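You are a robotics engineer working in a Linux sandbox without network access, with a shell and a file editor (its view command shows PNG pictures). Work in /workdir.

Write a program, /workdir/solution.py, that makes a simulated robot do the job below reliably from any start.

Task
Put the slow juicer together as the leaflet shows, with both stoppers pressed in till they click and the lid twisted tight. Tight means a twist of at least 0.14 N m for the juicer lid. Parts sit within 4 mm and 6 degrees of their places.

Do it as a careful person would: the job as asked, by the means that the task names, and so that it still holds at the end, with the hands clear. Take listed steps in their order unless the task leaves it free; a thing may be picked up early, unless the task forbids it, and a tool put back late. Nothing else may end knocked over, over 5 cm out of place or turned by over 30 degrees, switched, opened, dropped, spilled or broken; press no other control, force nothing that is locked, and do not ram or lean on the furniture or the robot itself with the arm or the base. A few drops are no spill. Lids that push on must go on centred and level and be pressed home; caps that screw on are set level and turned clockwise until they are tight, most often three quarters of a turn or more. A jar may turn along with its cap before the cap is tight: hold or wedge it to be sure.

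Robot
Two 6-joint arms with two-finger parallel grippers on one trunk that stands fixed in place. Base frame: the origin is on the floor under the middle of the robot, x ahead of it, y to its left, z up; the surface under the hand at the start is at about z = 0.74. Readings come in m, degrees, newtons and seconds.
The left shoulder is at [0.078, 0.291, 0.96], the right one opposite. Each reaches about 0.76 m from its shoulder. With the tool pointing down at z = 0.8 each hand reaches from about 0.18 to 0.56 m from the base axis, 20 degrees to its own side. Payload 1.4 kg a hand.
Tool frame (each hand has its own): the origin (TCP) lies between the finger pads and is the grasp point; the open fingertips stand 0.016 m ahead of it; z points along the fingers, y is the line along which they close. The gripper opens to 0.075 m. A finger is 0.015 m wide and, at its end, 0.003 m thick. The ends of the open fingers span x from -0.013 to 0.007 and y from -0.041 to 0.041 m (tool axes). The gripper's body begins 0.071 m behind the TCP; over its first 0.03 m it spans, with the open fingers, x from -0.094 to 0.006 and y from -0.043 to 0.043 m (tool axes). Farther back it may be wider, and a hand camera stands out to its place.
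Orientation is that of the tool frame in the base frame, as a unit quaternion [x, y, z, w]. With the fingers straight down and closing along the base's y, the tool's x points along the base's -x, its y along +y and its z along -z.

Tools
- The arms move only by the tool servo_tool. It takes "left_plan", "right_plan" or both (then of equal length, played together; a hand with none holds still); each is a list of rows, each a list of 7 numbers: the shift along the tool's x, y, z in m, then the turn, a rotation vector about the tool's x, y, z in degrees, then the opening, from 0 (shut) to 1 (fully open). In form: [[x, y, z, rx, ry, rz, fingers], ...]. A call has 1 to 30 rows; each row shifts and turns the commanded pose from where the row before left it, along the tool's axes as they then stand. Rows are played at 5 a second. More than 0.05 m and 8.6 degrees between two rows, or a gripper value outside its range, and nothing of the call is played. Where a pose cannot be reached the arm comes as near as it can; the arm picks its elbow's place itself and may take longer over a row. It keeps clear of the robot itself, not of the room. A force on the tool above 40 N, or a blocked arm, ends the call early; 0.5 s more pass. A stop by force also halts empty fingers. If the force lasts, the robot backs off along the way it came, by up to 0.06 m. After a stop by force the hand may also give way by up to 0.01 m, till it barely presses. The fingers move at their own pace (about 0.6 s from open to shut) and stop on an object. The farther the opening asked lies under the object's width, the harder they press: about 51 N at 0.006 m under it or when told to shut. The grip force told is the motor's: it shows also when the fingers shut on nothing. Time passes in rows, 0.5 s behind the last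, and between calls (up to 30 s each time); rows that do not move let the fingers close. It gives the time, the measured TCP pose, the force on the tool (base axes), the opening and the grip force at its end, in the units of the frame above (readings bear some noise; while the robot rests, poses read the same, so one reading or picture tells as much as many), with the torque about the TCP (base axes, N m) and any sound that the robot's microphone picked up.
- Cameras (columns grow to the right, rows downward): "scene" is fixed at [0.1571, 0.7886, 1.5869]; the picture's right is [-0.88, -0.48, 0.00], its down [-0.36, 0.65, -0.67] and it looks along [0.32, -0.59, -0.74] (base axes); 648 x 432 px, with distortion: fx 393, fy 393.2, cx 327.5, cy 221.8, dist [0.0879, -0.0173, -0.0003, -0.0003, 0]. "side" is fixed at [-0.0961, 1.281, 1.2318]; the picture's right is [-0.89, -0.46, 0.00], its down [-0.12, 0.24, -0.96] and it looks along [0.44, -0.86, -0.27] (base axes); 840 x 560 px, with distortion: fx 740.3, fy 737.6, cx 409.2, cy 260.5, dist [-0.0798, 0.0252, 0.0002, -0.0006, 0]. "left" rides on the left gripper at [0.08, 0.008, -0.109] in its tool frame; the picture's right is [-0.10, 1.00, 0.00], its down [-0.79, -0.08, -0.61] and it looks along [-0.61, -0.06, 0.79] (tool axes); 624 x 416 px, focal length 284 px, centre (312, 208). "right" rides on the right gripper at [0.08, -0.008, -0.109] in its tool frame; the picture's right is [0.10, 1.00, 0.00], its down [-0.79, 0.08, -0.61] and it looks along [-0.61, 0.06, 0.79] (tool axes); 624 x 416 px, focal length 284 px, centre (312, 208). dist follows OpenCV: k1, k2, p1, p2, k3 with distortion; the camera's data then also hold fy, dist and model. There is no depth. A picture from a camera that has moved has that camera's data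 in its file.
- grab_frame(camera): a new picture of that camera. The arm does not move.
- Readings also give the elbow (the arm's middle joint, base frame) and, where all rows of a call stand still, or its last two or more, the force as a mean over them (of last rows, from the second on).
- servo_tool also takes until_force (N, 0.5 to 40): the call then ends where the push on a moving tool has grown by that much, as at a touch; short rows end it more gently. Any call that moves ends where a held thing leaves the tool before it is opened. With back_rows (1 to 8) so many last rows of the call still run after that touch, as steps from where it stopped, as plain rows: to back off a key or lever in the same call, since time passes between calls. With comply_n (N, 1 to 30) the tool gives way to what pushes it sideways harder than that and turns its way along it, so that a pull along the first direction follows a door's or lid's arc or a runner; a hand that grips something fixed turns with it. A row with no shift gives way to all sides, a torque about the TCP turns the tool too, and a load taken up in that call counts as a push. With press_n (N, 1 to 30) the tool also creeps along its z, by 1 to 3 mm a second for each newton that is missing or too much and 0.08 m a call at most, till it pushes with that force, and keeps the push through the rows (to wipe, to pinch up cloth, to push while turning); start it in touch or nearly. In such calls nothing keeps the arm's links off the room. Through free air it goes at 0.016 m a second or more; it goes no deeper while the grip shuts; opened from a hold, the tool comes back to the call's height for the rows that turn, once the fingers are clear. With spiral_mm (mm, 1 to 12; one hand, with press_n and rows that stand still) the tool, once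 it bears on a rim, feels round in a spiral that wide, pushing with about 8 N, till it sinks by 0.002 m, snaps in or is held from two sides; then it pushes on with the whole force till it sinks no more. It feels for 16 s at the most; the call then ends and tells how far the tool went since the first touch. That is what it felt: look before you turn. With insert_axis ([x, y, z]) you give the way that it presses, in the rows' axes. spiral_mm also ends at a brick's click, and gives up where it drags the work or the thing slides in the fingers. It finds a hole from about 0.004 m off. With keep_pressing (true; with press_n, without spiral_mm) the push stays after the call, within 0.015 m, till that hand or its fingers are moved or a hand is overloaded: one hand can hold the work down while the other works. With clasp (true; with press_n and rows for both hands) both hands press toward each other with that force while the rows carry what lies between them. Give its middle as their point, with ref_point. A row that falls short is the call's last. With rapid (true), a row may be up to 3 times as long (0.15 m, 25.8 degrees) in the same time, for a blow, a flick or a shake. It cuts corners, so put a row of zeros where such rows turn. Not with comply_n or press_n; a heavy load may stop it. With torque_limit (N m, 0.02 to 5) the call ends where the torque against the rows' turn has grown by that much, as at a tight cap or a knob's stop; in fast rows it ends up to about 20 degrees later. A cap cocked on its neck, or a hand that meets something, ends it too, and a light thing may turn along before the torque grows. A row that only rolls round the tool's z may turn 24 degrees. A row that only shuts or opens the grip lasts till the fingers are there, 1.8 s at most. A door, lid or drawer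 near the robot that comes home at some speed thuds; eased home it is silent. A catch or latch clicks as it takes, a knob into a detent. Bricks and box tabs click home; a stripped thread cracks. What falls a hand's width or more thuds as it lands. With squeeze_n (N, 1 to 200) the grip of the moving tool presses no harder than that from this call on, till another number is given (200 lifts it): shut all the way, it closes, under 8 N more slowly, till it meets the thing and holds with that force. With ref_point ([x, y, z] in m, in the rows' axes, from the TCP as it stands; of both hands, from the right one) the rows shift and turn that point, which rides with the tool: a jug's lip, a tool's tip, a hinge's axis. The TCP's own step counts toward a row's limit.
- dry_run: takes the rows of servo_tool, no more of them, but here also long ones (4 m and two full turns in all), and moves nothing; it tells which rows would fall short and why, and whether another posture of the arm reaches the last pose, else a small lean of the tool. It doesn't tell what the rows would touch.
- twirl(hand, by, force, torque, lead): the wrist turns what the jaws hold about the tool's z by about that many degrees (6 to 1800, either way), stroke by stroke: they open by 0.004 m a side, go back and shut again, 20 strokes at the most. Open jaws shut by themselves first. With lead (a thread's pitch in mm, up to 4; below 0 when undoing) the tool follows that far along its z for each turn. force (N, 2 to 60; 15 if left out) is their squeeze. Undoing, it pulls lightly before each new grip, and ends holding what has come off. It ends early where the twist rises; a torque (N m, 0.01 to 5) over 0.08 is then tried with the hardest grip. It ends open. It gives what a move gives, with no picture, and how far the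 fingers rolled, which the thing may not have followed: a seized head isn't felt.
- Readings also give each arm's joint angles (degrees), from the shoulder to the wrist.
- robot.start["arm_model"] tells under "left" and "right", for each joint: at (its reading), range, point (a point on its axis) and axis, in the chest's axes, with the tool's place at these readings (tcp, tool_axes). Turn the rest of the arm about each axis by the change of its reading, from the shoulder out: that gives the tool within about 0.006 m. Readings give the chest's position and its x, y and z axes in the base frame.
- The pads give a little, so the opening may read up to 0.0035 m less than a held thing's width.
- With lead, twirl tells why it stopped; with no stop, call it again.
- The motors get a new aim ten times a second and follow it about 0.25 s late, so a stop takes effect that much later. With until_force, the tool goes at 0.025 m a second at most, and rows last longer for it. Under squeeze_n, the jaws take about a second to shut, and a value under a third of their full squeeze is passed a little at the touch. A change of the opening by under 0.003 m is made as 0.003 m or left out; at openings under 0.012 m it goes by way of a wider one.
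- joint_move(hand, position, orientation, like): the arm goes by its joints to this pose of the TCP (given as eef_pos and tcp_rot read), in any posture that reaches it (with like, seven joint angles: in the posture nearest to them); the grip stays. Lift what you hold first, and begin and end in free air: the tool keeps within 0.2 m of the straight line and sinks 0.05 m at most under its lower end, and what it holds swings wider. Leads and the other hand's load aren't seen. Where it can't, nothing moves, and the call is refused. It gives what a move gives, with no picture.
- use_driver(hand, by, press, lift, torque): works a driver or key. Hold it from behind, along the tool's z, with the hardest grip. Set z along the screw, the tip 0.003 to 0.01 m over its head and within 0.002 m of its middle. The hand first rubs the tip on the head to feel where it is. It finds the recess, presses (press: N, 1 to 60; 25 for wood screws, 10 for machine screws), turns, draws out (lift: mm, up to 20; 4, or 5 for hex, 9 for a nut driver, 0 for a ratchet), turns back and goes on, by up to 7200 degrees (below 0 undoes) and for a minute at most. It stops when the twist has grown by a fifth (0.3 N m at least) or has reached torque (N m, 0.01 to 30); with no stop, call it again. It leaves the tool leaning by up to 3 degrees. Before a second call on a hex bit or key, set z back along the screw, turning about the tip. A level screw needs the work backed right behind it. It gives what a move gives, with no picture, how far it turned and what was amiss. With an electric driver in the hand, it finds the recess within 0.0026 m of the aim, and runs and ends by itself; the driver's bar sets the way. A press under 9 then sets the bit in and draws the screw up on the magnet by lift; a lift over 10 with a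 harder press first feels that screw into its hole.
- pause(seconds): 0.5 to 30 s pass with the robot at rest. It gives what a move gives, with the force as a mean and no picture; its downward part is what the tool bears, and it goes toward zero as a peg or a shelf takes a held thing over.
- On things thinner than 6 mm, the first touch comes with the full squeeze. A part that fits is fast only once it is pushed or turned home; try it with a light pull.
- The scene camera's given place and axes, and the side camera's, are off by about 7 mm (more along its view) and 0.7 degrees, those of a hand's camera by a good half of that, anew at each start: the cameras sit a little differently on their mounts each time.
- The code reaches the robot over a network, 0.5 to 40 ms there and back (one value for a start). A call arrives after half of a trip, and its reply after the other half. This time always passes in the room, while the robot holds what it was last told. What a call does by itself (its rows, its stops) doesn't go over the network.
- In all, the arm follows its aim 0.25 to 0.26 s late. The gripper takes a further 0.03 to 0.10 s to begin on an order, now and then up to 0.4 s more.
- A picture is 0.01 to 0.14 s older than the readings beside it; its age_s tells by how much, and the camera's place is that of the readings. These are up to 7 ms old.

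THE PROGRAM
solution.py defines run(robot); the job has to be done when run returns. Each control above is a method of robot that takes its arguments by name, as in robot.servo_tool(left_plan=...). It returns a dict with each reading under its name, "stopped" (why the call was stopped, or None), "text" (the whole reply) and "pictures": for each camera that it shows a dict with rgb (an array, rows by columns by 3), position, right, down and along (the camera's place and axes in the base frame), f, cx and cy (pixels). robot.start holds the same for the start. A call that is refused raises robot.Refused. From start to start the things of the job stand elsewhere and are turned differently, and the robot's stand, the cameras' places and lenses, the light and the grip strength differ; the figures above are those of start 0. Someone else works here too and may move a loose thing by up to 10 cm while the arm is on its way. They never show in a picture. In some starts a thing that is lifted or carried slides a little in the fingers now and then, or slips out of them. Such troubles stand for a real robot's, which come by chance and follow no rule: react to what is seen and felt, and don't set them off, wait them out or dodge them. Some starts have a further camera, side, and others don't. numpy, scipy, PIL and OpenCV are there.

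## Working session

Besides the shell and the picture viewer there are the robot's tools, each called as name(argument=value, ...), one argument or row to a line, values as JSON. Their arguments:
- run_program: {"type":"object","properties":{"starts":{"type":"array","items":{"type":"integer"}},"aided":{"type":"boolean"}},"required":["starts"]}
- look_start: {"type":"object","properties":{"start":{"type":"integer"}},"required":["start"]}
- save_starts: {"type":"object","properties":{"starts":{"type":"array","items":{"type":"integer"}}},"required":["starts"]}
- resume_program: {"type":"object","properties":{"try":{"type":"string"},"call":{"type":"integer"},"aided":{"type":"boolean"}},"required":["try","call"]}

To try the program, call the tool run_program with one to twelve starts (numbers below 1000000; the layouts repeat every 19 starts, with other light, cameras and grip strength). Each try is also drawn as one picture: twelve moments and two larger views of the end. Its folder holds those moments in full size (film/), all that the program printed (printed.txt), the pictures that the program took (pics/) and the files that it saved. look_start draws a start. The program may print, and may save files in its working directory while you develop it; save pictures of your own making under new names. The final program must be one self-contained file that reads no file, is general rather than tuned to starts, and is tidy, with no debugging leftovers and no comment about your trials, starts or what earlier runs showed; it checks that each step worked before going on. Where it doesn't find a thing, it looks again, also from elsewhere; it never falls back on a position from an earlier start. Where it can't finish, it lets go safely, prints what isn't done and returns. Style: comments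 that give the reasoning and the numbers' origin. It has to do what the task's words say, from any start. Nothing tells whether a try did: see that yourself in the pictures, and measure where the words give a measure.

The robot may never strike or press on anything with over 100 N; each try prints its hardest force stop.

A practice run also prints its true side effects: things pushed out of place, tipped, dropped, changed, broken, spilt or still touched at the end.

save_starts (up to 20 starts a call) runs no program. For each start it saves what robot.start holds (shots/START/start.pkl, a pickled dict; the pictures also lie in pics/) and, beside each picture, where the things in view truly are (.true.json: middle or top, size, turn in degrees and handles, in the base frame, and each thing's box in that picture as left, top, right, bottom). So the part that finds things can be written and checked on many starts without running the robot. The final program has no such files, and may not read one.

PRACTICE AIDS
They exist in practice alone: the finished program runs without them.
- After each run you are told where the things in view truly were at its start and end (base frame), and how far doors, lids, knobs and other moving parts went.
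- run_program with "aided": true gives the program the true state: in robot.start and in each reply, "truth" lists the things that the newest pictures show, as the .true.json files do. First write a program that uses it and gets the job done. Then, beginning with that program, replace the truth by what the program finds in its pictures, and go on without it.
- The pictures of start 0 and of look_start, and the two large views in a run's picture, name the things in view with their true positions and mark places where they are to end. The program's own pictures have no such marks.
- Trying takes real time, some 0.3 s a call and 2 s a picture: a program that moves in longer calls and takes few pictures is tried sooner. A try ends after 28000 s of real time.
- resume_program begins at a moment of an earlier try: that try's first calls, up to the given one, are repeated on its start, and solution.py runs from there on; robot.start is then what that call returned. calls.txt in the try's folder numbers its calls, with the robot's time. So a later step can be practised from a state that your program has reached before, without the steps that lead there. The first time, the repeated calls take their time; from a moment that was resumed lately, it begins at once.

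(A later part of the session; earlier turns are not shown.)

```bash
cd /workdir && ls src dev && wc -l src/* && cat src/a_math.py src/b_shapes.py
```

```text
dev:
aid.py
build.py
cal1.py
cal2.py
cal3.py
cal4.py
cal5.py
cal6.py
calls.py
exp1.py
exp2.py
exp3.py
exp4.py
exp5.py
exp6.py
exp7.py
exp8.py
exp9.py
kin.py
pics.py
rec.py
replay.py
run6.py
run7.py
run8.py
shapes0.py
t1.py
t10.py
t11.py
t12.py
t13.py
t14.py
t2.py
t3.py
t4.py
t5.py
t6.py
t7.py
t8.py
t9.py
trace.py
view.py
vis0.py

src:
a_math.py
b_shapes.py
c_arm.py
d_vision.py
e_world.py
e_xfind.py
f_hand.py
g_plan.py
h_look.py
i_job.py
  102 src/a_math.py
  237 src/b_shapes.py
  152 src/c_arm.py
  219 src/d_vision.py
  172 src/e_world.py
  116 src/e_xfind.py
  189 src/f_hand.py
  153 src/g_plan.py
   95 src/h_look.py
  230 src/i_job.py
 1665 total
"""Puts the slow juicer together in the leaflet's order."""
from collections import namedtuple
from functools import cached_property, lru_cache

import cv2
import numpy as np
from numpy.linalg import inv, norm
from scipy.sparse.csgraph import dijkstra
from scipy.spatial import cKDTree
from scipy.spatial.distance import cdist
from scipy.spatial.transform import Rotation

MM = 0.001
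DEG = np.pi / 180
TABLE = 0.74  # height of the table top, from the task
X, Y, Z = 0, 1, 2


class Trouble(Exception):
    """A step didn't come out as it should."""


class Lost(Trouble):
    """A part isn't where it is thought to be."""


class NoWay(Trouble):
    """An arm can't get somewhere; it hasn't moved."""


# ---------------------------------------------------------------------------
# Poses are 4 x 4 matrices. All helpers also take stacks of them.
# ---------------------------------------------------------------------------

def shift(x=0.0, y=0.0, z=0.0):
    offset = np.stack(np.broadcast_arrays(x, y, z), -1)
    pose = np.zeros(offset.shape[:-1] + (4, 4)) + np.eye(4)
    pose[..., :3, 3] = offset
    return pose


def turn(axis, angle):
    pose = np.zeros(np.shape(angle) + (4, 4)) + np.eye(4)
    i, j = (axis + 1) % 3, (axis + 2) % 3
    pose[..., i, i] = pose[..., j, j] = np.cos(angle)
    pose[..., j, i], pose[..., i, j] = np.sin(angle), -np.sin(angle)
    return pose


def frame(axes, origin):
    pose = shift(*origin)
    pose[:3, :3] = Rotation.from_matrix(axes).as_matrix()
    return pose


def nudge(step):
    """The pose for six numbers: a shift and a rotation vector."""
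    pose = shift(*np.moveaxis(step[..., :3], -1, 0))
    pose[..., :3, :3] = Rotation.from_rotvec(np.array(step[..., 3:])).as_matrix()
    return pose


def step_between(a, b):
    """The six numbers that lead from pose a to pose b, in a's axes."""
    pose = inv(a) @ b
    return np.concatenate([pose[..., :3, 3], Rotation.from_matrix(pose[..., :3, :3]).as_rotvec()], -1)


def between(a, b, shares):
    return a @ nudge(np.multiply.outer(shares, step_between(a, b)))


def apply(pose, points):
    moved = np.asarray(points) @ np.swapaxes(pose[..., :3, :3], -1, -2)
    return moved + (pose[..., :3, 3] if np.ndim(points) == 1 else pose[..., None, :3, 3])


def unit(v):
    return v / np.maximum(norm(v, axis=-1, keepdims=True), 1e-12)


def wrap(angle, period=2 * np.pi):
    return (angle + period / 2) % period - period / 2


def yaw_of(pose):
    return np.arctan2(pose[1, 0] - pose[0, 1], pose[0, 0] + pose[1, 1])


def lean_of(pose):
    return np.arccos(np.clip(pose[2, 2], -1, 1))


def spread(across, up, lean, yaw):
    """Standard deviations of a pose, given in mm and degrees."""
    return np.array([across * MM, across * MM, up * MM, lean * DEG, lean * DEG, yaw * DEG])


def tool_at(x, y, z, heading, tilt):
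    """A tool pose with the fingers closing level, tilted from straight down toward the heading."""
    return shift(x, y, z) @ turn(Z, heading) @ turn(Y, np.pi - tilt)


# ---------------------------------------------------------------------------
# Shapes. They serve to predict edges in a picture and to keep clear of things.
# ---------------------------------------------------------------------------

# Brightness and two colour differences, so that a coloured edge stands out from a shadow's.
OPPONENT = np.array([[1 / 3, 1 / 3, 1 / 3], [0.7, -0.7, 0], [0.35, 0.35, -0.7]])
# The paints as the cameras show them (red, green, blue) where the table reads 0.5.
GREY, BLACK, RED, ORANGE, GREEN, WHITE, BROWN, MESH, STEEL, CLEAR = range(10)
PAINT = np.array([(.5, .5, .5), (.2, .2, .2), (.58, .14, .14), (.85, .5, .14), (.22, .55, .24),
                  (.82, .82, .79), (.42, .25, .14), (.42, .43, .45), (.4, .4, .4), (.5, .53, .52)]) @ OPPONENT.T


class Shape:
    """Turned surfaces and boxes, given in mm from the middle of the thing's foot."""
    CELL = 0.5 * MM
    FAR = 0.08  # distances are worked out up to this far

    def __init__(self, lean=0, yaws=(0,), margin=0):
        self.cones, self.boxes, self.notches, self.fields = [], [], [], {}
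        self.radius = self.height = 0.0
        self.stance = turn(X, -lean * DEG)  # how it stands on the table
        self.yaws = np.array(yaws) * DEG  # the turns at which it looks different
        self.margin = margin * MM  # how much farther the arms, but for their cameras, keep off it

    def lathe(self, paint, *profile, x=0, sharp=True):
        """Turns a line of (radius, height) points about an upright axis. Only sharp ones give edges."""
        points = np.array(profile) * MM
        self.cones += [(x * MM, *a, *b, paint, sharp) for a, b in zip(points, points[1:])]
        self.radius = max(self.radius, abs(x) * MM + points[:, 0].max())
        self.height = max(self.height, points[:, 1].max())
        return self

    def box(self, paint, *spans):
        corners = np.sort(np.transpose(spans), 0) * MM
        self.boxes.append((corners, paint))
        self.radius = max(self.radius, norm(abs(corners[:, :2]).max(0)))
        self.height = max(self.height, corners[1, 2])
        return self

    def notch(self, *spans):
        self.notches.append(np.sort(np.transpose(spans), 0) * MM)
        return self

    def in_notch(self, points):
        inside = np.zeros(len(points), bool)
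        for low, high in self.notches:
            inside |= np.all((points > low) & (points < high), -1)
        return inside

    def ball(self):
        return np.array([0, 0, self.height / 2]), np.hypot(self.radius, self.height / 2)

    @cached_property
    def skin(self):
        """Points about a centimetre apart on all turned surfaces and box edges."""
        points = [self.outline(np.array([1.0, 0, 0]), 0.01)[0]]
        for x, r0, z0, r1, z1, _, _ in self.cones:
            for r, z in np.linspace((r0, z0), (r1, z1), int(abs(z1 - z0) / 0.015) + 2)[1:-1]:
                angle = np.arange(0, 2 * np.pi, 0.012 / r)
                points.append(np.c_[x + r * np.cos(angle), r * np.sin(angle), np.full(len(angle), z)])
        return np.vstack(points)

    @cached_property
    def corners(self):
        bounds = np.array([self.skin.min(0) - self.margin, self.skin.max(0) + self.margin])
        return np.array([bounds[pick, range(3)] for pick in np.ndindex(2, 2, 2)])

    def cast(self, eye, rays):
        """Depth, paint, upward share of the normal and face number of each ray's first opaque hit."""
        hits = np.tile([np.inf, GREY, 0, -1], (len(rays), 1))

        def take(depth, valid, paint, upward, face):
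            i = np.flatnonzero(valid & (depth > 0) & (depth < hits[:, 0]))
            if self.notches:
                i = i[~self.in_notch(eye + rays[i] * depth[i, None])]
            for column, value in enumerate((depth, paint, upward, face)):
                hits[i, column] = value[i] if np.ndim(value) else value

        dx, dy, dz = rays.T
        with np.errstate(all="ignore"):
            for face, (x, r0, z0, r1, z1, paint, _) in enumerate(self.cones):
                ex, ey = eye[0] - x, eye[1]
                if paint == CLEAR:
                    continue
                if z0 == z1:
                    t = (z0 - eye[2]) / dz
                    r = np.hypot(ex + t * dx, ey + t * dy)
                    take(t, (r - r0) * (r - r1) <= 0, paint, np.sign(eye[2] - z0), face)
                    continue
                slope = (r1 - r0) / (z1 - z0)
                r_eye, dr = r0 + slope * (eye[2] - z0), slope * dz
                a, b = dx * dx + dy * dy - dr * dr, ex * dx + ey * dy - r_eye * dr
                root = np.sqrt(b * b - a * (ex * ex + ey * ey - r_eye * r_eye))
                for sign in (-1, 1):
                    t = (sign * root - b) / a
                    z = eye[2] + t * dz
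                    take(t, (z - z0) * (z - z1) <= 0, paint, sign * slope / np.hypot(1, slope), face)
            for k, (corners, paint) in enumerate(self.boxes):
                t = (corners[:, None] - eye) / rays
                enter, axis = t.min(0).max(1), t.min(0).argmax(1)
                take(enter, enter < t.max(0).min(1), paint, -np.sign(dz) * (axis == Z), 100 + 3 * k + axis)
        return hits

    def outline(self, eye, spacing):
        """Points, tangents and paints along all rims, box edges and the sides as seen from the eye."""
        pieces, rims = [], {}

        def line(a, b, paint):
            n = int(np.ceil(norm(b - a) / spacing))
            points = a + np.outer((np.arange(n) + 0.5) / n, b - a)
            pieces.append(np.c_[points, np.tile([*unit(b - a), paint], (n, 1))])

        for x, r0, z0, r1, z1, paint, sharp in self.cones:
            if not sharp:
                continue
            rims.setdefault((x, r0, z0), paint)
            rims.setdefault((x, r1, z1), paint)
            if z0 != z1:
                cosine = (r0 + (r1 - r0) / (z1 - z0) * (eye[2] - z0)) / np.hypot(eye[0] - x, eye[1])
                for sign in (-1, 1) if abs(cosine) < 0.95 else ():
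                    angle = np.arctan2(eye[1], eye[0] - x) + sign * np.arccos(cosine)
                    out = np.array([np.cos(angle), np.sin(angle), 0])
                    line([x, 0, z0] + r0 * out, [x, 0, z1] + r1 * out, paint)
        for (x, r, z), paint in rims.items():
            angle = np.linspace(0, 2 * np.pi, int(np.ceil(2 * np.pi * r / spacing)), endpoint=False)
            c, s, one = np.cos(angle), np.sin(angle), np.ones_like(angle)
            pieces.append(np.c_[x + r * c, r * s, z * one, -s, c, 0 * one, paint * one])
        for corners, paint in self.boxes:
            for pick in np.ndindex(2, 2, 2):
                for axis in np.flatnonzero(np.array(pick) == 0):
                    start = corners[pick, range(3)]
                    line(start, np.where(np.arange(3) == axis, corners[1], start), paint)
        table = np.vstack(pieces)
        table = table[~self.in_notch(table[:, :3])]
        return table[:, :3], table[:, 3:6], table[:, 6].astype(int)

    def distance(self, points):
        """How far the points are from the surface; turned surfaces are looked up by radius and height."""
        if self.cones and not self.fields:
            size = ((np.array([self.height + 2 * self.FAR, self.radius + self.FAR])) / self.CELL).astype(int)
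            for axis in {cone[0] for cone in self.cones}:
                drawing = np.ones(size, np.uint8)
                for _, *ends, _, _ in (cone for cone in self.cones if cone[0] == axis):
                    cells = np.round((np.reshape(ends, (2, 2)) + [0, self.FAR]) / self.CELL).astype(int)
                    cv2.line(drawing, *map(tuple, cells.tolist()), 0)
                self.fields[axis] = cv2.distanceTransform(drawing, cv2.DIST_L2, 5) * self.CELL
        nearest = np.full(len(points), self.FAR + self.margin)
        for axis, field in self.fields.items():
            row = np.clip((points[:, 2] + self.FAR) / self.CELL + 0.5, 0, field.shape[0] - 1)
            column = np.minimum(np.hypot(points[:, 0] - axis, points[:, 1]) / self.CELL + 0.5, field.shape[1] - 1)
            nearest = np.minimum(nearest, field[row.astype(int), column.astype(int)])
        for (low, high), _ in self.boxes:
            nearest = np.minimum(nearest, norm(points - np.clip(points, low, high), axis=1))
        return nearest


def make_shapes():
    """The parts' sizes, from fitting these very shapes to close pictures of them from all sides."""
    def cup(paint):
        return (Shape().lathe(paint, (25, 0), (28.35, 85), (25.3, 85))
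                .lathe(paint, (25.3, 85), (22.5, 3), (0, 3), sharp=False))

    # On base and bowl, -x is the pulp side with the wide spout and +x the juice side.
    base = (Shape(yaws=range(0, 180, 10)).box(BLACK, (-134, 134), (-68.8, 68.8), (0, 9.9))
            .lathe(RED, (59.7, 9.9), (59.7, 116.2))
            .lathe(BLACK, (59.7, 116.2), (59.7, 131.9), (55.5, 131.9), (55.5, 125), (6.9, 125))
            .lathe(STEEL, (6.9, 125), (6.9, 135.2), (5.2, 135.2), (5.2, 157), (0, 157)))
    bowl = Shape(yaws=range(0, 180, 10)).lathe(CLEAR, (54, 0), (54, 58), (51.2, 58)).lathe(CLEAR, (51.2, 3), (9, 3), sharp=False)
    cage = (Shape(yaws=range(0, 180, 20)).lathe(WHITE, (49.3, 53), (49.3, 66), (45.3, 66), (45.3, 53), (49.3, 53))
            .lathe(WHITE, (49.4, 0), (49.4, 7.8), (44.3, 7.8), (44.3, 0)))
    for side, spout in ((-1, 16.7), (1, 11.6)):
        base.lathe(BLACK, (31.4, 9.9), (31.4, 15.9), (27.4, 15.9), (27.4, 9.9), x=98.6 * side)
        base.notch((40 * side, 70 * side), (-spout - 2.5, spout + 2.5), (125.3, 140))
        bowl.box(BLACK, (53 * side, 99.4 * side), (-spout, spout), (0, 18.9))
        bowl.lathe(BLACK, (11.9, 18.9), (11.9, 27.3), (8.1, 27.3), (8.1, 18.9), x=79.9 * side)
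        cage.box(WHITE, (45.2 * side, 48.3 * side), (-3.9, 3.9), (7.8, 53))
        cage.box(ORANGE, (-3.9, 3.9), (45.2 * side, 48.3 * side), (7.8, 53))
    return {
        "base": base, "bowl": bowl, "cage": cage, "pulp cup": cup(BLACK), "juice cup": cup(CLEAR),
        "sieve": (Shape().lathe(MESH, (18.3, 0), (20.6, 13.8))
                  .lathe(GREEN, (20.6, 13.8), (28.8, 13.8), (28.8, 25), (25.2, 25), (20.5, 13.9))
                  .lathe(MESH, (20.5, 13.9), (17.3, 1), (0, 1), sharp=False)),
        "seal": Shape().lathe(ORANGE, (13.9, 0), (13.9, 7.6), (7.7, 7.6), (7.7, 0)),
        "screen": (Shape().lathe(BLACK, (29.4, 0), (29.4, 5)).lathe(MESH, (29.4, 5), (42.9, 63.9))
                   .lathe(BLACK, (42.9, 63.9), (43, 78), (39.3, 78))
                   .lathe(BLACK, (39.3, 78), (39.3, 63.9), (27.4, 5), (16, 5), sharp=False)),
        "auger": (Shape().lathe(BROWN, (20.8, 0), (20.8, 5))
                  .lathe(BROWN, (20.8, 5), (29, 45), (27, 54), (8.8, 68), sharp=False)
                  .lathe(BROWN, (8.8, 68), (8.8, 86), (7, 88), (0, 88))),
        "stopper": Shape().lathe(ORANGE, (7, 0), (7, 6.3), (11.7, 6.3), (11.7, 18.3), (10.6, 20), (0, 20)),
        "lid": (Shape().lathe(BLACK, (58, 0), (58, 12.7), (54.1, 12.7), (54.1, 0))
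                .lathe(CLEAR, (50.7, 12.7), (50.7, 39.7), (21.2, 57.8), (21.2, 105), (18, 105))),
        "hopper": (Shape().lathe(RED, (25, 0), (25, 15.4), (42.3, 33.3), (42.3, 44), (38.6, 44))
                   .lathe(RED, (38.6, 44), (38.6, 35), (19, 15.4), (19, 0), sharp=False)),
        "pusher": Shape().lathe(BLACK, (16.6, 0), (16.6, 52), (21.9, 52), (21.9, 55.5), (11.8, 55.5),
                                (11.8, 91.2), (8.9, 96), (0, 96)),
        # The leaflet leans back and faces the robot. Its black panel tells it from the walls.
        "leaflet": (Shape(lean=30, yaws=range(-130, -49, 5)).box(WHITE, (-210, 210), (0, 4), (4, 306))
                    .box(BLACK, (87, 195), (-0.5, 0), (23, 80)).box(RED, (123, 159), (-1, 0), (34, 70))
                    .box(BLACK, (-5, 42), (-0.5, 0), (24, 62)).box(RED, (-176, -146), (-0.5, 0), (48, 70))),
        # The robot's own slab and mast, measured in the room cameras' pictures, from table height.
        # The arm's own guard halts it about 2 cm before them.
        "stand": (Shape(margin=20).box(BLACK, (-85, 155), (-435, 435), (58, 130))
                  .box(BLACK, (-85, -15), (-35, 35), (130, 900))),
    }


SHAPES = make_shapes()


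# A way to hold a part, in mm: the width between the pads, the height of the fingertips' lowest point, the radius of
# the wall that is pinched (0: across the whole part) and how far the pads go past the part's middle.
Hold = namedtuple("Hold", "width lowest wall past", defaults=(0, 0))
CUP_HOLDS = [Hold(56.5, 63), Hold(3, 70, wall=26.8)]
STOPPER_HOLDS = [Hold(23.4, 8.5), Hold(23.4, 10.5, past=4)]  # the second is for reaching over the bowl

# One step of the leaflet, in mm. The part ends on a support, at (x, z) in that one's axes. On its way down it has
# to be over everything at "over" and centred at "entry" above that seat; at "rest" it stops unless it is pushed or
# turned. Its turn on the seat counts up to "period" degrees. The squeeze is in N; the best hold comes first.
Step = namedtuple("Step", "support x z over entry rest period squeeze holds")
STEPS = {
    "pulp cup": Step("base", -98.6, 12, 4, 4, 0, 10, 20, CUP_HOLDS),
    "juice cup": Step("base", 98.6, 12, 4, 4, 0, 10, 20, CUP_HOLDS),
    "sieve": Step("juice cup", 0, 71.2, 14, 14, 0, 10, 20, [Hold(57.6, 15)]),
    "bowl": Step("base", 0, 125, 32, 32, 0, 360, 40, [Hold(3, 39, wall=52.6)]),
    "seal": Step("base", 0, 129, 55, 29, 23, 10, 3, [Hold(27.8, 1, past=1)]),  # more squeeze would press it oval
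    "cage": Step("bowl", 0, 4, 55, 55, 0, 180, 30, [Hold(4, 56.5, wall=47.3)]),
    "screen": Step("bowl", 0, 4, 66, 29, 0, 10, 30, [Hold(3.7, 67.5, wall=41.1)]),
    "auger": Step("base", 0, 137, 70, 21, 15, 10, 40, [Hold(17.6, 71)]),
    "pulp stopper": Step("bowl", -79.9, 21.3, 6.3, 6.3, 1, 10, 40, STOPPER_HOLDS),
    "juice stopper": Step("bowl", 79.9, 21.3, 6.3, 6.3, 1, 10, 40, STOPPER_HOLDS),
    "lid": Step("bowl", 0, 50, 50, 20, 4, 10, 30, [Hold(42.4, 78)]),
    "hopper": Step("lid", 0, 90, 15, 15, 0, 10, 30, [Hold(3.7, 34.5, wall=40.4)]),
    "pusher": Step("hopper", 0, -34, 78, 49, 0, 10, 30, [Hold(23.6, 76)]),
}
TWISTED = ("auger", "lid")
```

```bash
cd /workdir && cat src/c_arm.py src/f_hand.py
```

```text
# ---------------------------------------------------------------------------
# The arms: geometry, and the errors that lie between their readings and the truth.
# ---------------------------------------------------------------------------

# Lengths and joint ranges are those of robot.start["arm_model"], the ranges less about 3 degrees.
UPPER_ARM, FOREARM, FOREARM_SET, WRIST = 0.264, 0.245, 0.06, 0.074
TOOL = shift(0.0437, 0, 0.1664)
JOINT_LOW = np.array([-145, -85, 22, -86, 5, -115]) * DEG  # 22: the elbow is straight at 14 degrees
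JOINT_HIGH = np.array([170, 115, 172, 86, 175, 115]) * DEG
STIFFNESS = np.array([400, 400, 350, 18, 20, 15])  # N m per radian, from leaning on the table
FULL_GAP = 0.075

# A finger in slices, in mm and tool axes, as measured in the hand's own picture:
# z, lowest x, highest x, and its thickness at those two.
FINGER = np.array([(16.5, -6, 5.5, 2.4, 2.4), (1.5, -19, 6, 3, 5.2), (-11, -31, 6, 3, 7.4), (-38, -57, 6, 4, 19),
                   (-46, -68, 7, 6, 22.5), (-56, -94, 7.7, 22.7, 22.7), (-66, -94, 7.7, 22.7, 22.7)]) * MM
# Its outline in that picture (x, distance from the pad's face, z), for finding the camera's mount.
FINGER_OUTLINE = np.array([(-55.8, 3, -37.5), (-24.4, 0.5, -4.3), (-6.1, 0.1, 16.1), (5, 0.2, 16.7), (6, 2.4, 15.9),
                           (5.8, 5.2, 1.5), (6, 7.4, -11.3), (5.5, 22.1, -45.4), (7.7, 22.7, -54)]) * MM
CARRIAGE = np.array([(x, y, z) for x in (-94, 7) for y in (-52, 52) for z in (-101, -66)]) * MM


def finger_slices(gap, levels=FINGER[:, 0]):
    """Corners of the fingers' slices: (finger, slice, corner, xyz)."""
    x0, x1, t0, t1 = (np.interp(-levels, -FINGER[:, 0], column) for column in FINGER.T[1:])
    one = np.array([(x0, 0 * t0, levels), (x1, 0 * t1, levels), (x1, t1, levels), (x0, t0, levels)])
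    one = one.transpose(2, 0, 1) + [0, gap / 2, 0]
    return np.array([one, one * [1, -1, 1]])


@lru_cache
def hand_balls(gap):
    """The hand as balls (x, y, z, radius) in tool axes; dense and small at the fingertips."""
    balls = []
    for finger in finger_slices(gap, np.array([16.5, 12, 7, 1.5, -5, -12, -20, -29, -38, -47, -56, -65]) * MM):
        for corners in finger:
            spacing = 0.007 + 0.14 * (FINGER[0, 0] - corners[0, 2])
            for a, b in zip(corners, np.roll(corners, -1, 0)):
                n = int(np.ceil(norm(b - a) / spacing))
                balls += [(*(a + (b - a) * i / n), 0) for i in range(n)]
    balls += [(x, y, -0.083, 0.018) for x in (-0.08, -0.056, -0.032, -0.008) for y in np.linspace(-0.036, 0.036, 4)]
    balls += [(-0.0437, 0, z, 0.031) for z in (-0.11, -0.135, -0.16, -0.18)]  # the gripper's motor
    balls += [(x, 0, -0.128, 0.009) for x in np.arange(-0.005, 0.075, 0.012)]  # the camera's boom
    return np.array(balls + [(0.089, 0, -0.121, 0.021)])  # the camera


# Balls on the links: link number, place in that link's axes, radius.
LINK_BALLS = np.array([(0, 0, 0, -0.06, 0.045), (1, 0, 0, 0, 0.05), (2, 0, 0, 0, 0.05), (3, 0, 0, 0, 0.04)]
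                      + [(1, 0, 0, z, 0.038) for z in (0.055, 0.105, 0.16, 0.21)]
                      + [(2, -FOREARM_SET, 0, z, 0.036) for z in (0.03, 0.075, 0.12, 0.16, 0.2)]
                      + [(3, -0.047, 0, WRIST, 0.037), (3, -0.03, 0, 0.03, 0.03)])


class Arm:
    """One arm. Its share of the world's state vector holds the errors of its readings."""
    # Joint offsets, pose of the foot, sag per N m, camera mount, and what is left at any one posture.
    OFFSET, FOOT, SAG, MOUNT, LOCAL = slice(0, 6), slice(6, 12), slice(12, 18), slice(18, 24), slice(24, 30)
    # Their means and spreads, from comparing readings with pictures of known things.
    MEAN = np.r_[np.zeros(10), -0.7 * DEG, 0, np.array([0, 0.03, 0.07, 0.3, 0.5, 0]) * DEG, np.zeros(12)]
    SPREAD = np.r_[np.array([0.6, 0.7, 0.8, 2.2, 1.5, 3.2]) * DEG, spread(7, 7, 0.5, 0.3),
                   np.array([0.01, 0.04, 0.08, 0.2, 0.3, 0.01]) * DEG, spread(3, 5, 0.3, 0.3),
                   spread(0.6, 0.6, 0.2, 0.2)]

    def __init__(self, world, name):
        self.world, self.name = world, name
        self.side = 1 if name == "left" else -1
        self.shoulder = np.array([0.06, 0.3 * self.side, 0.96])
        self.state = world.enlarge(self.MEAN, self.SPREAD)
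        right = unit(np.array([-0.097 * self.side, 0.995, 0]))
        along = unit(np.array([-0.608, -0.0592 * self.side, 0.7915]))
        self.mount = frame(np.c_[right, np.cross(along, right), along], (0.08, 0.0075 * self.side, -0.109))
        self.read(world.robot.start)
        self.aim, self.opening = self.reading, FULL_GAP
        self.q_seen = self.q
        self.load, self.trim = None, np.zeros(3)

    def read(self, reply):
        axes = Rotation.from_quat(reply[self.name + "_tcp_rot"]).as_matrix()
        self.reading = frame(axes, reply[self.name + "_eef_pos"])
        self.q = self.solve(self.reading)
        self.gap = reply[self.name + "_finger_gap"]
        self.force, self.torque = np.array(reply[self.name + "_wrist_force"]), np.array(reply[self.name + "_ft_torque"])

    def links(self, q):
        """Frames of the six links and the tool, by the arm's drawing."""
        q, side = np.moveaxis(q, -1, 0), self.side
        frames = [shift(*self.shoulder) @ turn(Z, -side * q[0])]
        for link in (shift(0.02) @ turn(Y, q[1]), shift(z=UPPER_ARM) @ turn(Y, q[2]),
                     shift(-FOREARM_SET, 0, FOREARM) @ turn(Y, q[3]),
                     shift(z=WRIST) @ turn(X, side * (np.pi / 2 - q[4])), turn(Z, -side * q[5]), TOOL):
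            frames.append(frames[-1] @ link)
        return frames

    def solve(self, tool):
        """Joint angles for a tool pose, elbow up. Out of reach, the elbow comes out straight."""
        wrist = tool @ inv(TOOL)
        x, y, z = np.moveaxis(wrist[..., :3, 3] - self.shoulder, -1, 0)
        bearing = np.arctan2(y, x)
        axes = turn(Z, -bearing) @ wrist
        pitch = wrap(np.arctan2(axes[..., 0, 2], axes[..., 2, 2]) - 0.75 * np.pi) + 0.75 * np.pi
        out, up = np.hypot(x, y) - 0.02 - WRIST * np.sin(pitch), z - WRIST * np.cos(pitch)
        forearm = np.hypot(FOREARM, FOREARM_SET)
        bend = np.arccos(np.clip((out ** 2 + up ** 2 - UPPER_ARM ** 2 - forearm ** 2) / (2 * UPPER_ARM * forearm), -1, 1))
        lift = np.arctan2(out, up) - np.arctan2(forearm * np.sin(bend), UPPER_ARM + forearm * np.cos(bend))
        elbow = bend + np.arctan2(FOREARM_SET, FOREARM)
        return np.stack([-self.side * bearing, lift, elbow, pitch - lift - elbow,
                         np.pi / 2 + self.side * np.arcsin(np.clip(axes[..., 1, 2], -1, 1)),
                         -self.side * np.arctan2(axes[..., 1, 0], axes[..., 1, 1])], -1)

    def joint_error(self, q, errors):
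        """The joints' offsets, and their sag under the links' weight (kg and places fitted to pictures)."""
        frames, torque = self.links(q), np.zeros(np.shape(q))
        for link, mass, place in ((1, 1.4, (0, 0, 0.13)), (2, 0.98, (-0.05, 0, 0.12)),
                                  (3, 0.47, (0, 0, 0.06)), (5, 1.0, (0.01, 0, 0.07))):
            for joint in range(1, min(link, 4) + 1):
                axis = frames[joint][..., :3, Y] if joint < 4 else -self.side * frames[joint][..., :3, X]
                lever = apply(frames[link], place) - frames[joint][..., :3, 3]
                torque[..., joint] += 9.81 * mass * np.cross(lever, axis)[..., Z]
        return errors[..., self.OFFSET] + errors[..., self.SAG] * torque

    def foot(self, errors):
        return shift(*self.shoulder) @ nudge(errors[..., self.FOOT]) @ shift(*-self.shoulder)

    def true_links(self, q, state=None):
        errors = (self.world.state if state is None else state)[..., self.state]
        frames = self.foot(errors) @ np.array(self.links(q + self.joint_error(q, errors)))
        frames[-1] = frames[-1] @ nudge(errors[..., self.LOCAL])
        return frames

    def pose(self, state=None):
        """Where the tool truly is."""
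        return self.true_links(self.q, state)[-1]

    def joints_for(self, tool):
        """The joint readings at which the tool truly has this pose, and their room to the limits."""
        errors = self.world.state[self.state]
        q = self.solve(inv(self.foot(errors)) @ tool @ inv(nudge(errors[self.LOCAL])))
        q = q - self.joint_error(q, errors)
        return q, np.minimum(q - JOINT_LOW, JOINT_HIGH - q).min(-1)

    def link_balls(self, frames):
        places = [apply(frames[int(ball[0])], ball[1:4]) for ball in LINK_BALLS]
        return np.stack(places, -2), LINK_BALLS[:, 4]

    def balls(self, q):
        """The whole arm, coarsely, at these joint readings."""
        frames, hand = self.true_links(q), hand_balls(round(self.gap, 3))
        hand = np.vstack([hand[hand[:, 3] > 0], [(-0.03, 0, -0.04, 0.055), (0, 0, 0, 0.012 + self.gap / 2)]])
        places, radii = self.link_balls(frames)
        return np.vstack([places, apply(frames[-1], hand[:, :3])]), np.r_[radii, hand[:, 3]]


# ---------------------------------------------------------------------------
# Moving an arm without touching anything.
# ---------------------------------------------------------------------------

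def eased(length):
    """Shares of a way that is so many full rows long; it starts and ends gently, or the soft joints swing."""
    count = int(length) + 3
    speed = np.minimum(np.minimum(np.arange(count), np.arange(count)[::-1]) + 0.7, 2.5)
    return np.cumsum(speed) / speed.sum()


PARKED = (0.22, 0.5, 1.02, 30, 15)  # out of the other arm's way and of the room cameras' sight lines


class Hand(Arm):
    TRAVEL_ROOM = 15 * MM  # kept on the way: the tool sags by a centimetre while it moves

    @property
    def other(self):
        return next(arm for arm in self.world.arms if arm is not self)

    def clearance(self, q, gap, skip=(), load=None, extra=(), later=False):
        """For each row of joint readings, the least distance to anything, up to 3 cm.

        The load is a shape with its pose in tool axes; extra are more shapes with their poses.
        Later, the other arm will be parked."""
        frames, hand = self.true_links(q), hand_balls(round(gap, 3))
        if load:
            rim = apply(load[1], load[0].skin)
            hand = np.vstack([hand, np.c_[rim, np.zeros(len(rim))]])
        links, link_radii = self.link_balls(frames)
        outer = LINK_BALLS[:, 0] >= 2
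        places = np.concatenate([apply(frames[-1], hand[:, :3]), links[:, outer]], 1)
        radii = np.r_[hand[:, 3], link_radii[outer]]
        guarded = np.r_[hand[:, X] < 0.01, link_radii[outer] > 0]
        # The fingertips have to go down to the table for flat parts, so they get 3 mm of credit there.
        # While a part's place is unknown, all that is lower than the tallest loose part counts as taken.
        floor = TABLE + 0.11 * any(not self.world.parts[name].known for name in STEPS)
        least = np.minimum((places[..., Z] - radii - floor + 3 * MM * (radii == 0)).min(1), 0.03)
        low, high = (places - radii[:, None]).min(1) - 0.03, (places + radii[:, None]).max(1) + 0.03
        for shape, pose in self.world.things(self.load, *skip) + list(extra):
            corners = apply(pose, shape.corners)
            start, end = corners.min(0), corners.max(0)
            near = np.flatnonzero(np.all((low < end) & (high > start), 1))
            reach = radii[:, None] + 0.03
            i, j = np.nonzero(np.all((places[near] + reach > start) & (places[near] - reach < end), 2))
            gaps = shape.distance(apply(inv(pose), places[near[i], j])) - radii[j] - shape.margin * guarded[j]
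            np.minimum.at(least, near[i], gaps)
        # The other arm and this arm's own first links, against the larger balls and a tenth of the small ones.
        coarse = (radii > 0) | (np.arange(len(radii)) % 10 == 0)
        there, sizes = self.other.balls(self.other.posture(*PARKED) if later else self.other.q)
        gaps = cdist(places[:, coarse].reshape(-1, 3), there) - sizes - 0.02
        least = np.minimum(least, (gaps.min(1).reshape(len(q), -1) - radii[coarse]).min(1))
        coarse[len(hand):] = False
        coarse &= np.r_[abs(hand[:, X] + TOOL[0, 3]) > 0.04, np.zeros(outer.sum(), bool)]
        inner = LINK_BALLS[:, 0] <= 2
        gaps = norm(places[:, coarse, None] - links[:, None, inner], axis=3) - link_radii[inner]
        return np.minimum(least, (gaps.min(2) - radii[coarse]).min(1))

    def posture(self, x, y, z, heading, tilt):
        """Joint readings for a pose given in m and degrees for the left hand, or for its mirror image."""
        return self.joints_for(tool_at(x, y * self.side, z, heading * DEG * self.side, tilt * DEG))[0]

    def carried(self):
        return self.load and (self.load.shape, inv(self.pose()) @ self.load.pose())

    def length(self, a, b):
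        """About how far the hand goes between two postures; the factors are the joints' levers in m."""
        return norm((a - b) * [0.55, 0.55, 0.45, 0.25, 0.2, 0.16], axis=-1)

    def route(self, goal):
        """Postures to go through to the goal: the shortest free way among some raised and random ones."""
        random, ends, load = np.random.default_rng(0), np.array([self.q, goal]), self.carried()
        gap, tools = max(self.gap, self.opening), self.true_links(ends)[-1]
        room = np.minimum(self.TRAVEL_ROOM, self.clearance(ends, gap, load=load) - 1.5 * MM)
        nodes, banned = ends, []
        for count in 0, 40, 160:
            if count:
                vias = between(*tools, random.choice([0, 0, 0.25, 0.5, 0.75, 1, 1], count))
                vias[:, :3, 3] += random.normal([0, 0, 0.08], [0.04, 0.04, 0.06], (count, 3)) * random.uniform(0.4, 2, (count, 1))
                vias[:, :2, 3] += (self.shoulder[:2] - vias[:, :2, 3]) * random.uniform(0, 0.25, (count, 1))
                q = np.clip(self.joints_for(vias)[0], JOINT_LOW, JOINT_HIGH)
                nodes = np.vstack([nodes, q[self.clearance(q, gap, load=load) > self.TRAVEL_ROOM]])
            cost = self.length(nodes[:, None], nodes) + 0.05
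            free = set()
            for _ in range(150):
                for i, j in banned:
                    cost[i, j] = cost[j, i] = 0
                total, previous = dijkstra(cost, indices=1, return_predecessors=True)
                if np.isinf(total[0]):
                    break
                way = [0]
                while way[-1] != 1:
                    way.append(previous[way[-1]])
                for i, j in zip(way, way[1:]):
                    if (i, j) not in free:
                        q = np.linspace(nodes[i], nodes[j], int(cost[i, j] / 0.012) + 1)
                        # Near an end that is itself close to something, the room asked for grows gradually.
                        needed = np.minimum((room + 0.15 * self.length(q[:, None], ends)).min(1), self.TRAVEL_ROOM)
                        if np.any(self.clearance(q, gap, load=load) < needed):
                            banned.append((i, j))
                            break
                        free.add((i, j))
                else:
                    return nodes[way[1:]]
        raise NoWay(f"the {self.name} hand finds no free way")

    def play(self, aims, **options):
        """Sends the rows that lead through these poses, given as the readings show them."""
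        aims = np.array([self.aim, *aims])
        steps = step_between(aims[:-1], aims[1:]) / [1, 1, 1, DEG, DEG, DEG]
        rows = [[*step, self.opening / FULL_GAP] for step in steps.tolist()]
        self.aim = aims[-1]
        for part in np.array_split(rows, -(-len(rows) // 30)):
            reply = self.world.robot.servo_tool(**{self.name + "_plan": part.tolist()}, **options)
            for arm in self.world.arms:
                arm.read(reply)
            self.world.clicks += "snap" in str(reply.get("heard"))
            if reply["stopped"] or any("out of reach" in key for key in reply):
                self.aim = self.reading
                if "left the tool" in str(reply["stopped"]):
                    raise Lost("a part has slipped out of the fingers")
                if reply["stopped"]:
                    raise Trouble(reply["stopped"])
                return

    def travel(self, goal):
        """Goes by a free way to these joint readings."""
        q, aims = self.q, []
        for via in self.route(goal):
            # A row may be 0.05 m and 8.6 degrees long; a load is carried at three quarters of that pace.
            tools = self.links(np.linspace(q, via, 21))[-1]
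            steps = 20 * step_between(tools[:-1], tools[1:]) / np.repeat([0.046, 8 * DEG], 3)
            length = norm(steps.reshape(-1, 3), axis=1).max() / (0.75 if self.load else 1)
            aims += list(self.links(q + np.outer(np.r_[eased(length), 1], via - q))[-1])
            q = via
        self.play(aims)
        if self.length(self.q, goal) > 0.05:
            raise Trouble(f"the {self.name} hand is held up on its way")
        # Rows are relative, so the aim is only reckoned. At rest in free air the reading tells about where it is.
        self.aim, self.trim = between(self.aim, self.reading, 0.3), np.zeros(3)

    def aim_for(self, tool, push=(0, 0, 0)):
        """The aim at which the tool has this true pose while its fingertips push with that force."""
        q, room = self.joints_for(tool)
        if np.min(room) < -2 * DEG:
            raise NoWay(f"the {self.name} hand can't reach that far")
        tips = apply(self.links(q + 1e-6 * np.eye(7, 6, -1))[-1], PAD)
        return self.links(q + (tips[1:] - tips[0]) / 1e-6 @ push / STIFFNESS)[-1]

    def slide(self, tool, pace=20 * MM, push=(0, 0, 0)):
        """Goes straight to a true tool pose."""
        goal = shift(*self.trim) @ self.aim_for(tool, push)
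        step = step_between(self.aim, goal)
        length = max(norm(step[:3]) / pace, norm(step[3:]) / (5 * DEG))
        self.play(between(self.aim, goal, eased(length)))

    def steer(self, tool):
        """A slide through free air. Friction leaves the joints short of their aim; the next slide makes up for it."""
        self.slide(tool)
        missing = self.aim_for(tool)[:3, 3] - self.reading[:3, 3]
        self.trim += 0.6 * np.clip(missing, -4 * MM, 4 * MM)
        return missing

    def line_up(self, tool, within, level=False):
        """Steers to a pose, if need be a few times. Returns by how much it is missed, with level only sideways."""
        for _ in range(3):
            missed = norm(self.steer(tool)[:3 - level])
            if missed < within:
                break
        return missed

    def rise(self, height):
        """Backs off till the fingertips are that high, or as far as the joints allow."""
        away = unit([0, 0, 1] - self.pose()[:3, Z])
        distances = np.linspace(0, max(height - self.pose()[Z, 3], 0) / max(away[Z], 0.5), 12)
        tools = shift(*np.outer(away, distances)) @ self.pose()
        reached = np.cumprod(self.joints_for(tools)[1] > -1 * DEG).sum()
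        if reached > 1 and distances[-1] > 0:
            self.slide(tools[reached - 1])

    def fingers(self, opening, **options):
        self.opening = opening
        self.play([self.aim], **options)

    def look(self, watched=None):
        return self.world.study(self.world.view(self.name), watched)
```

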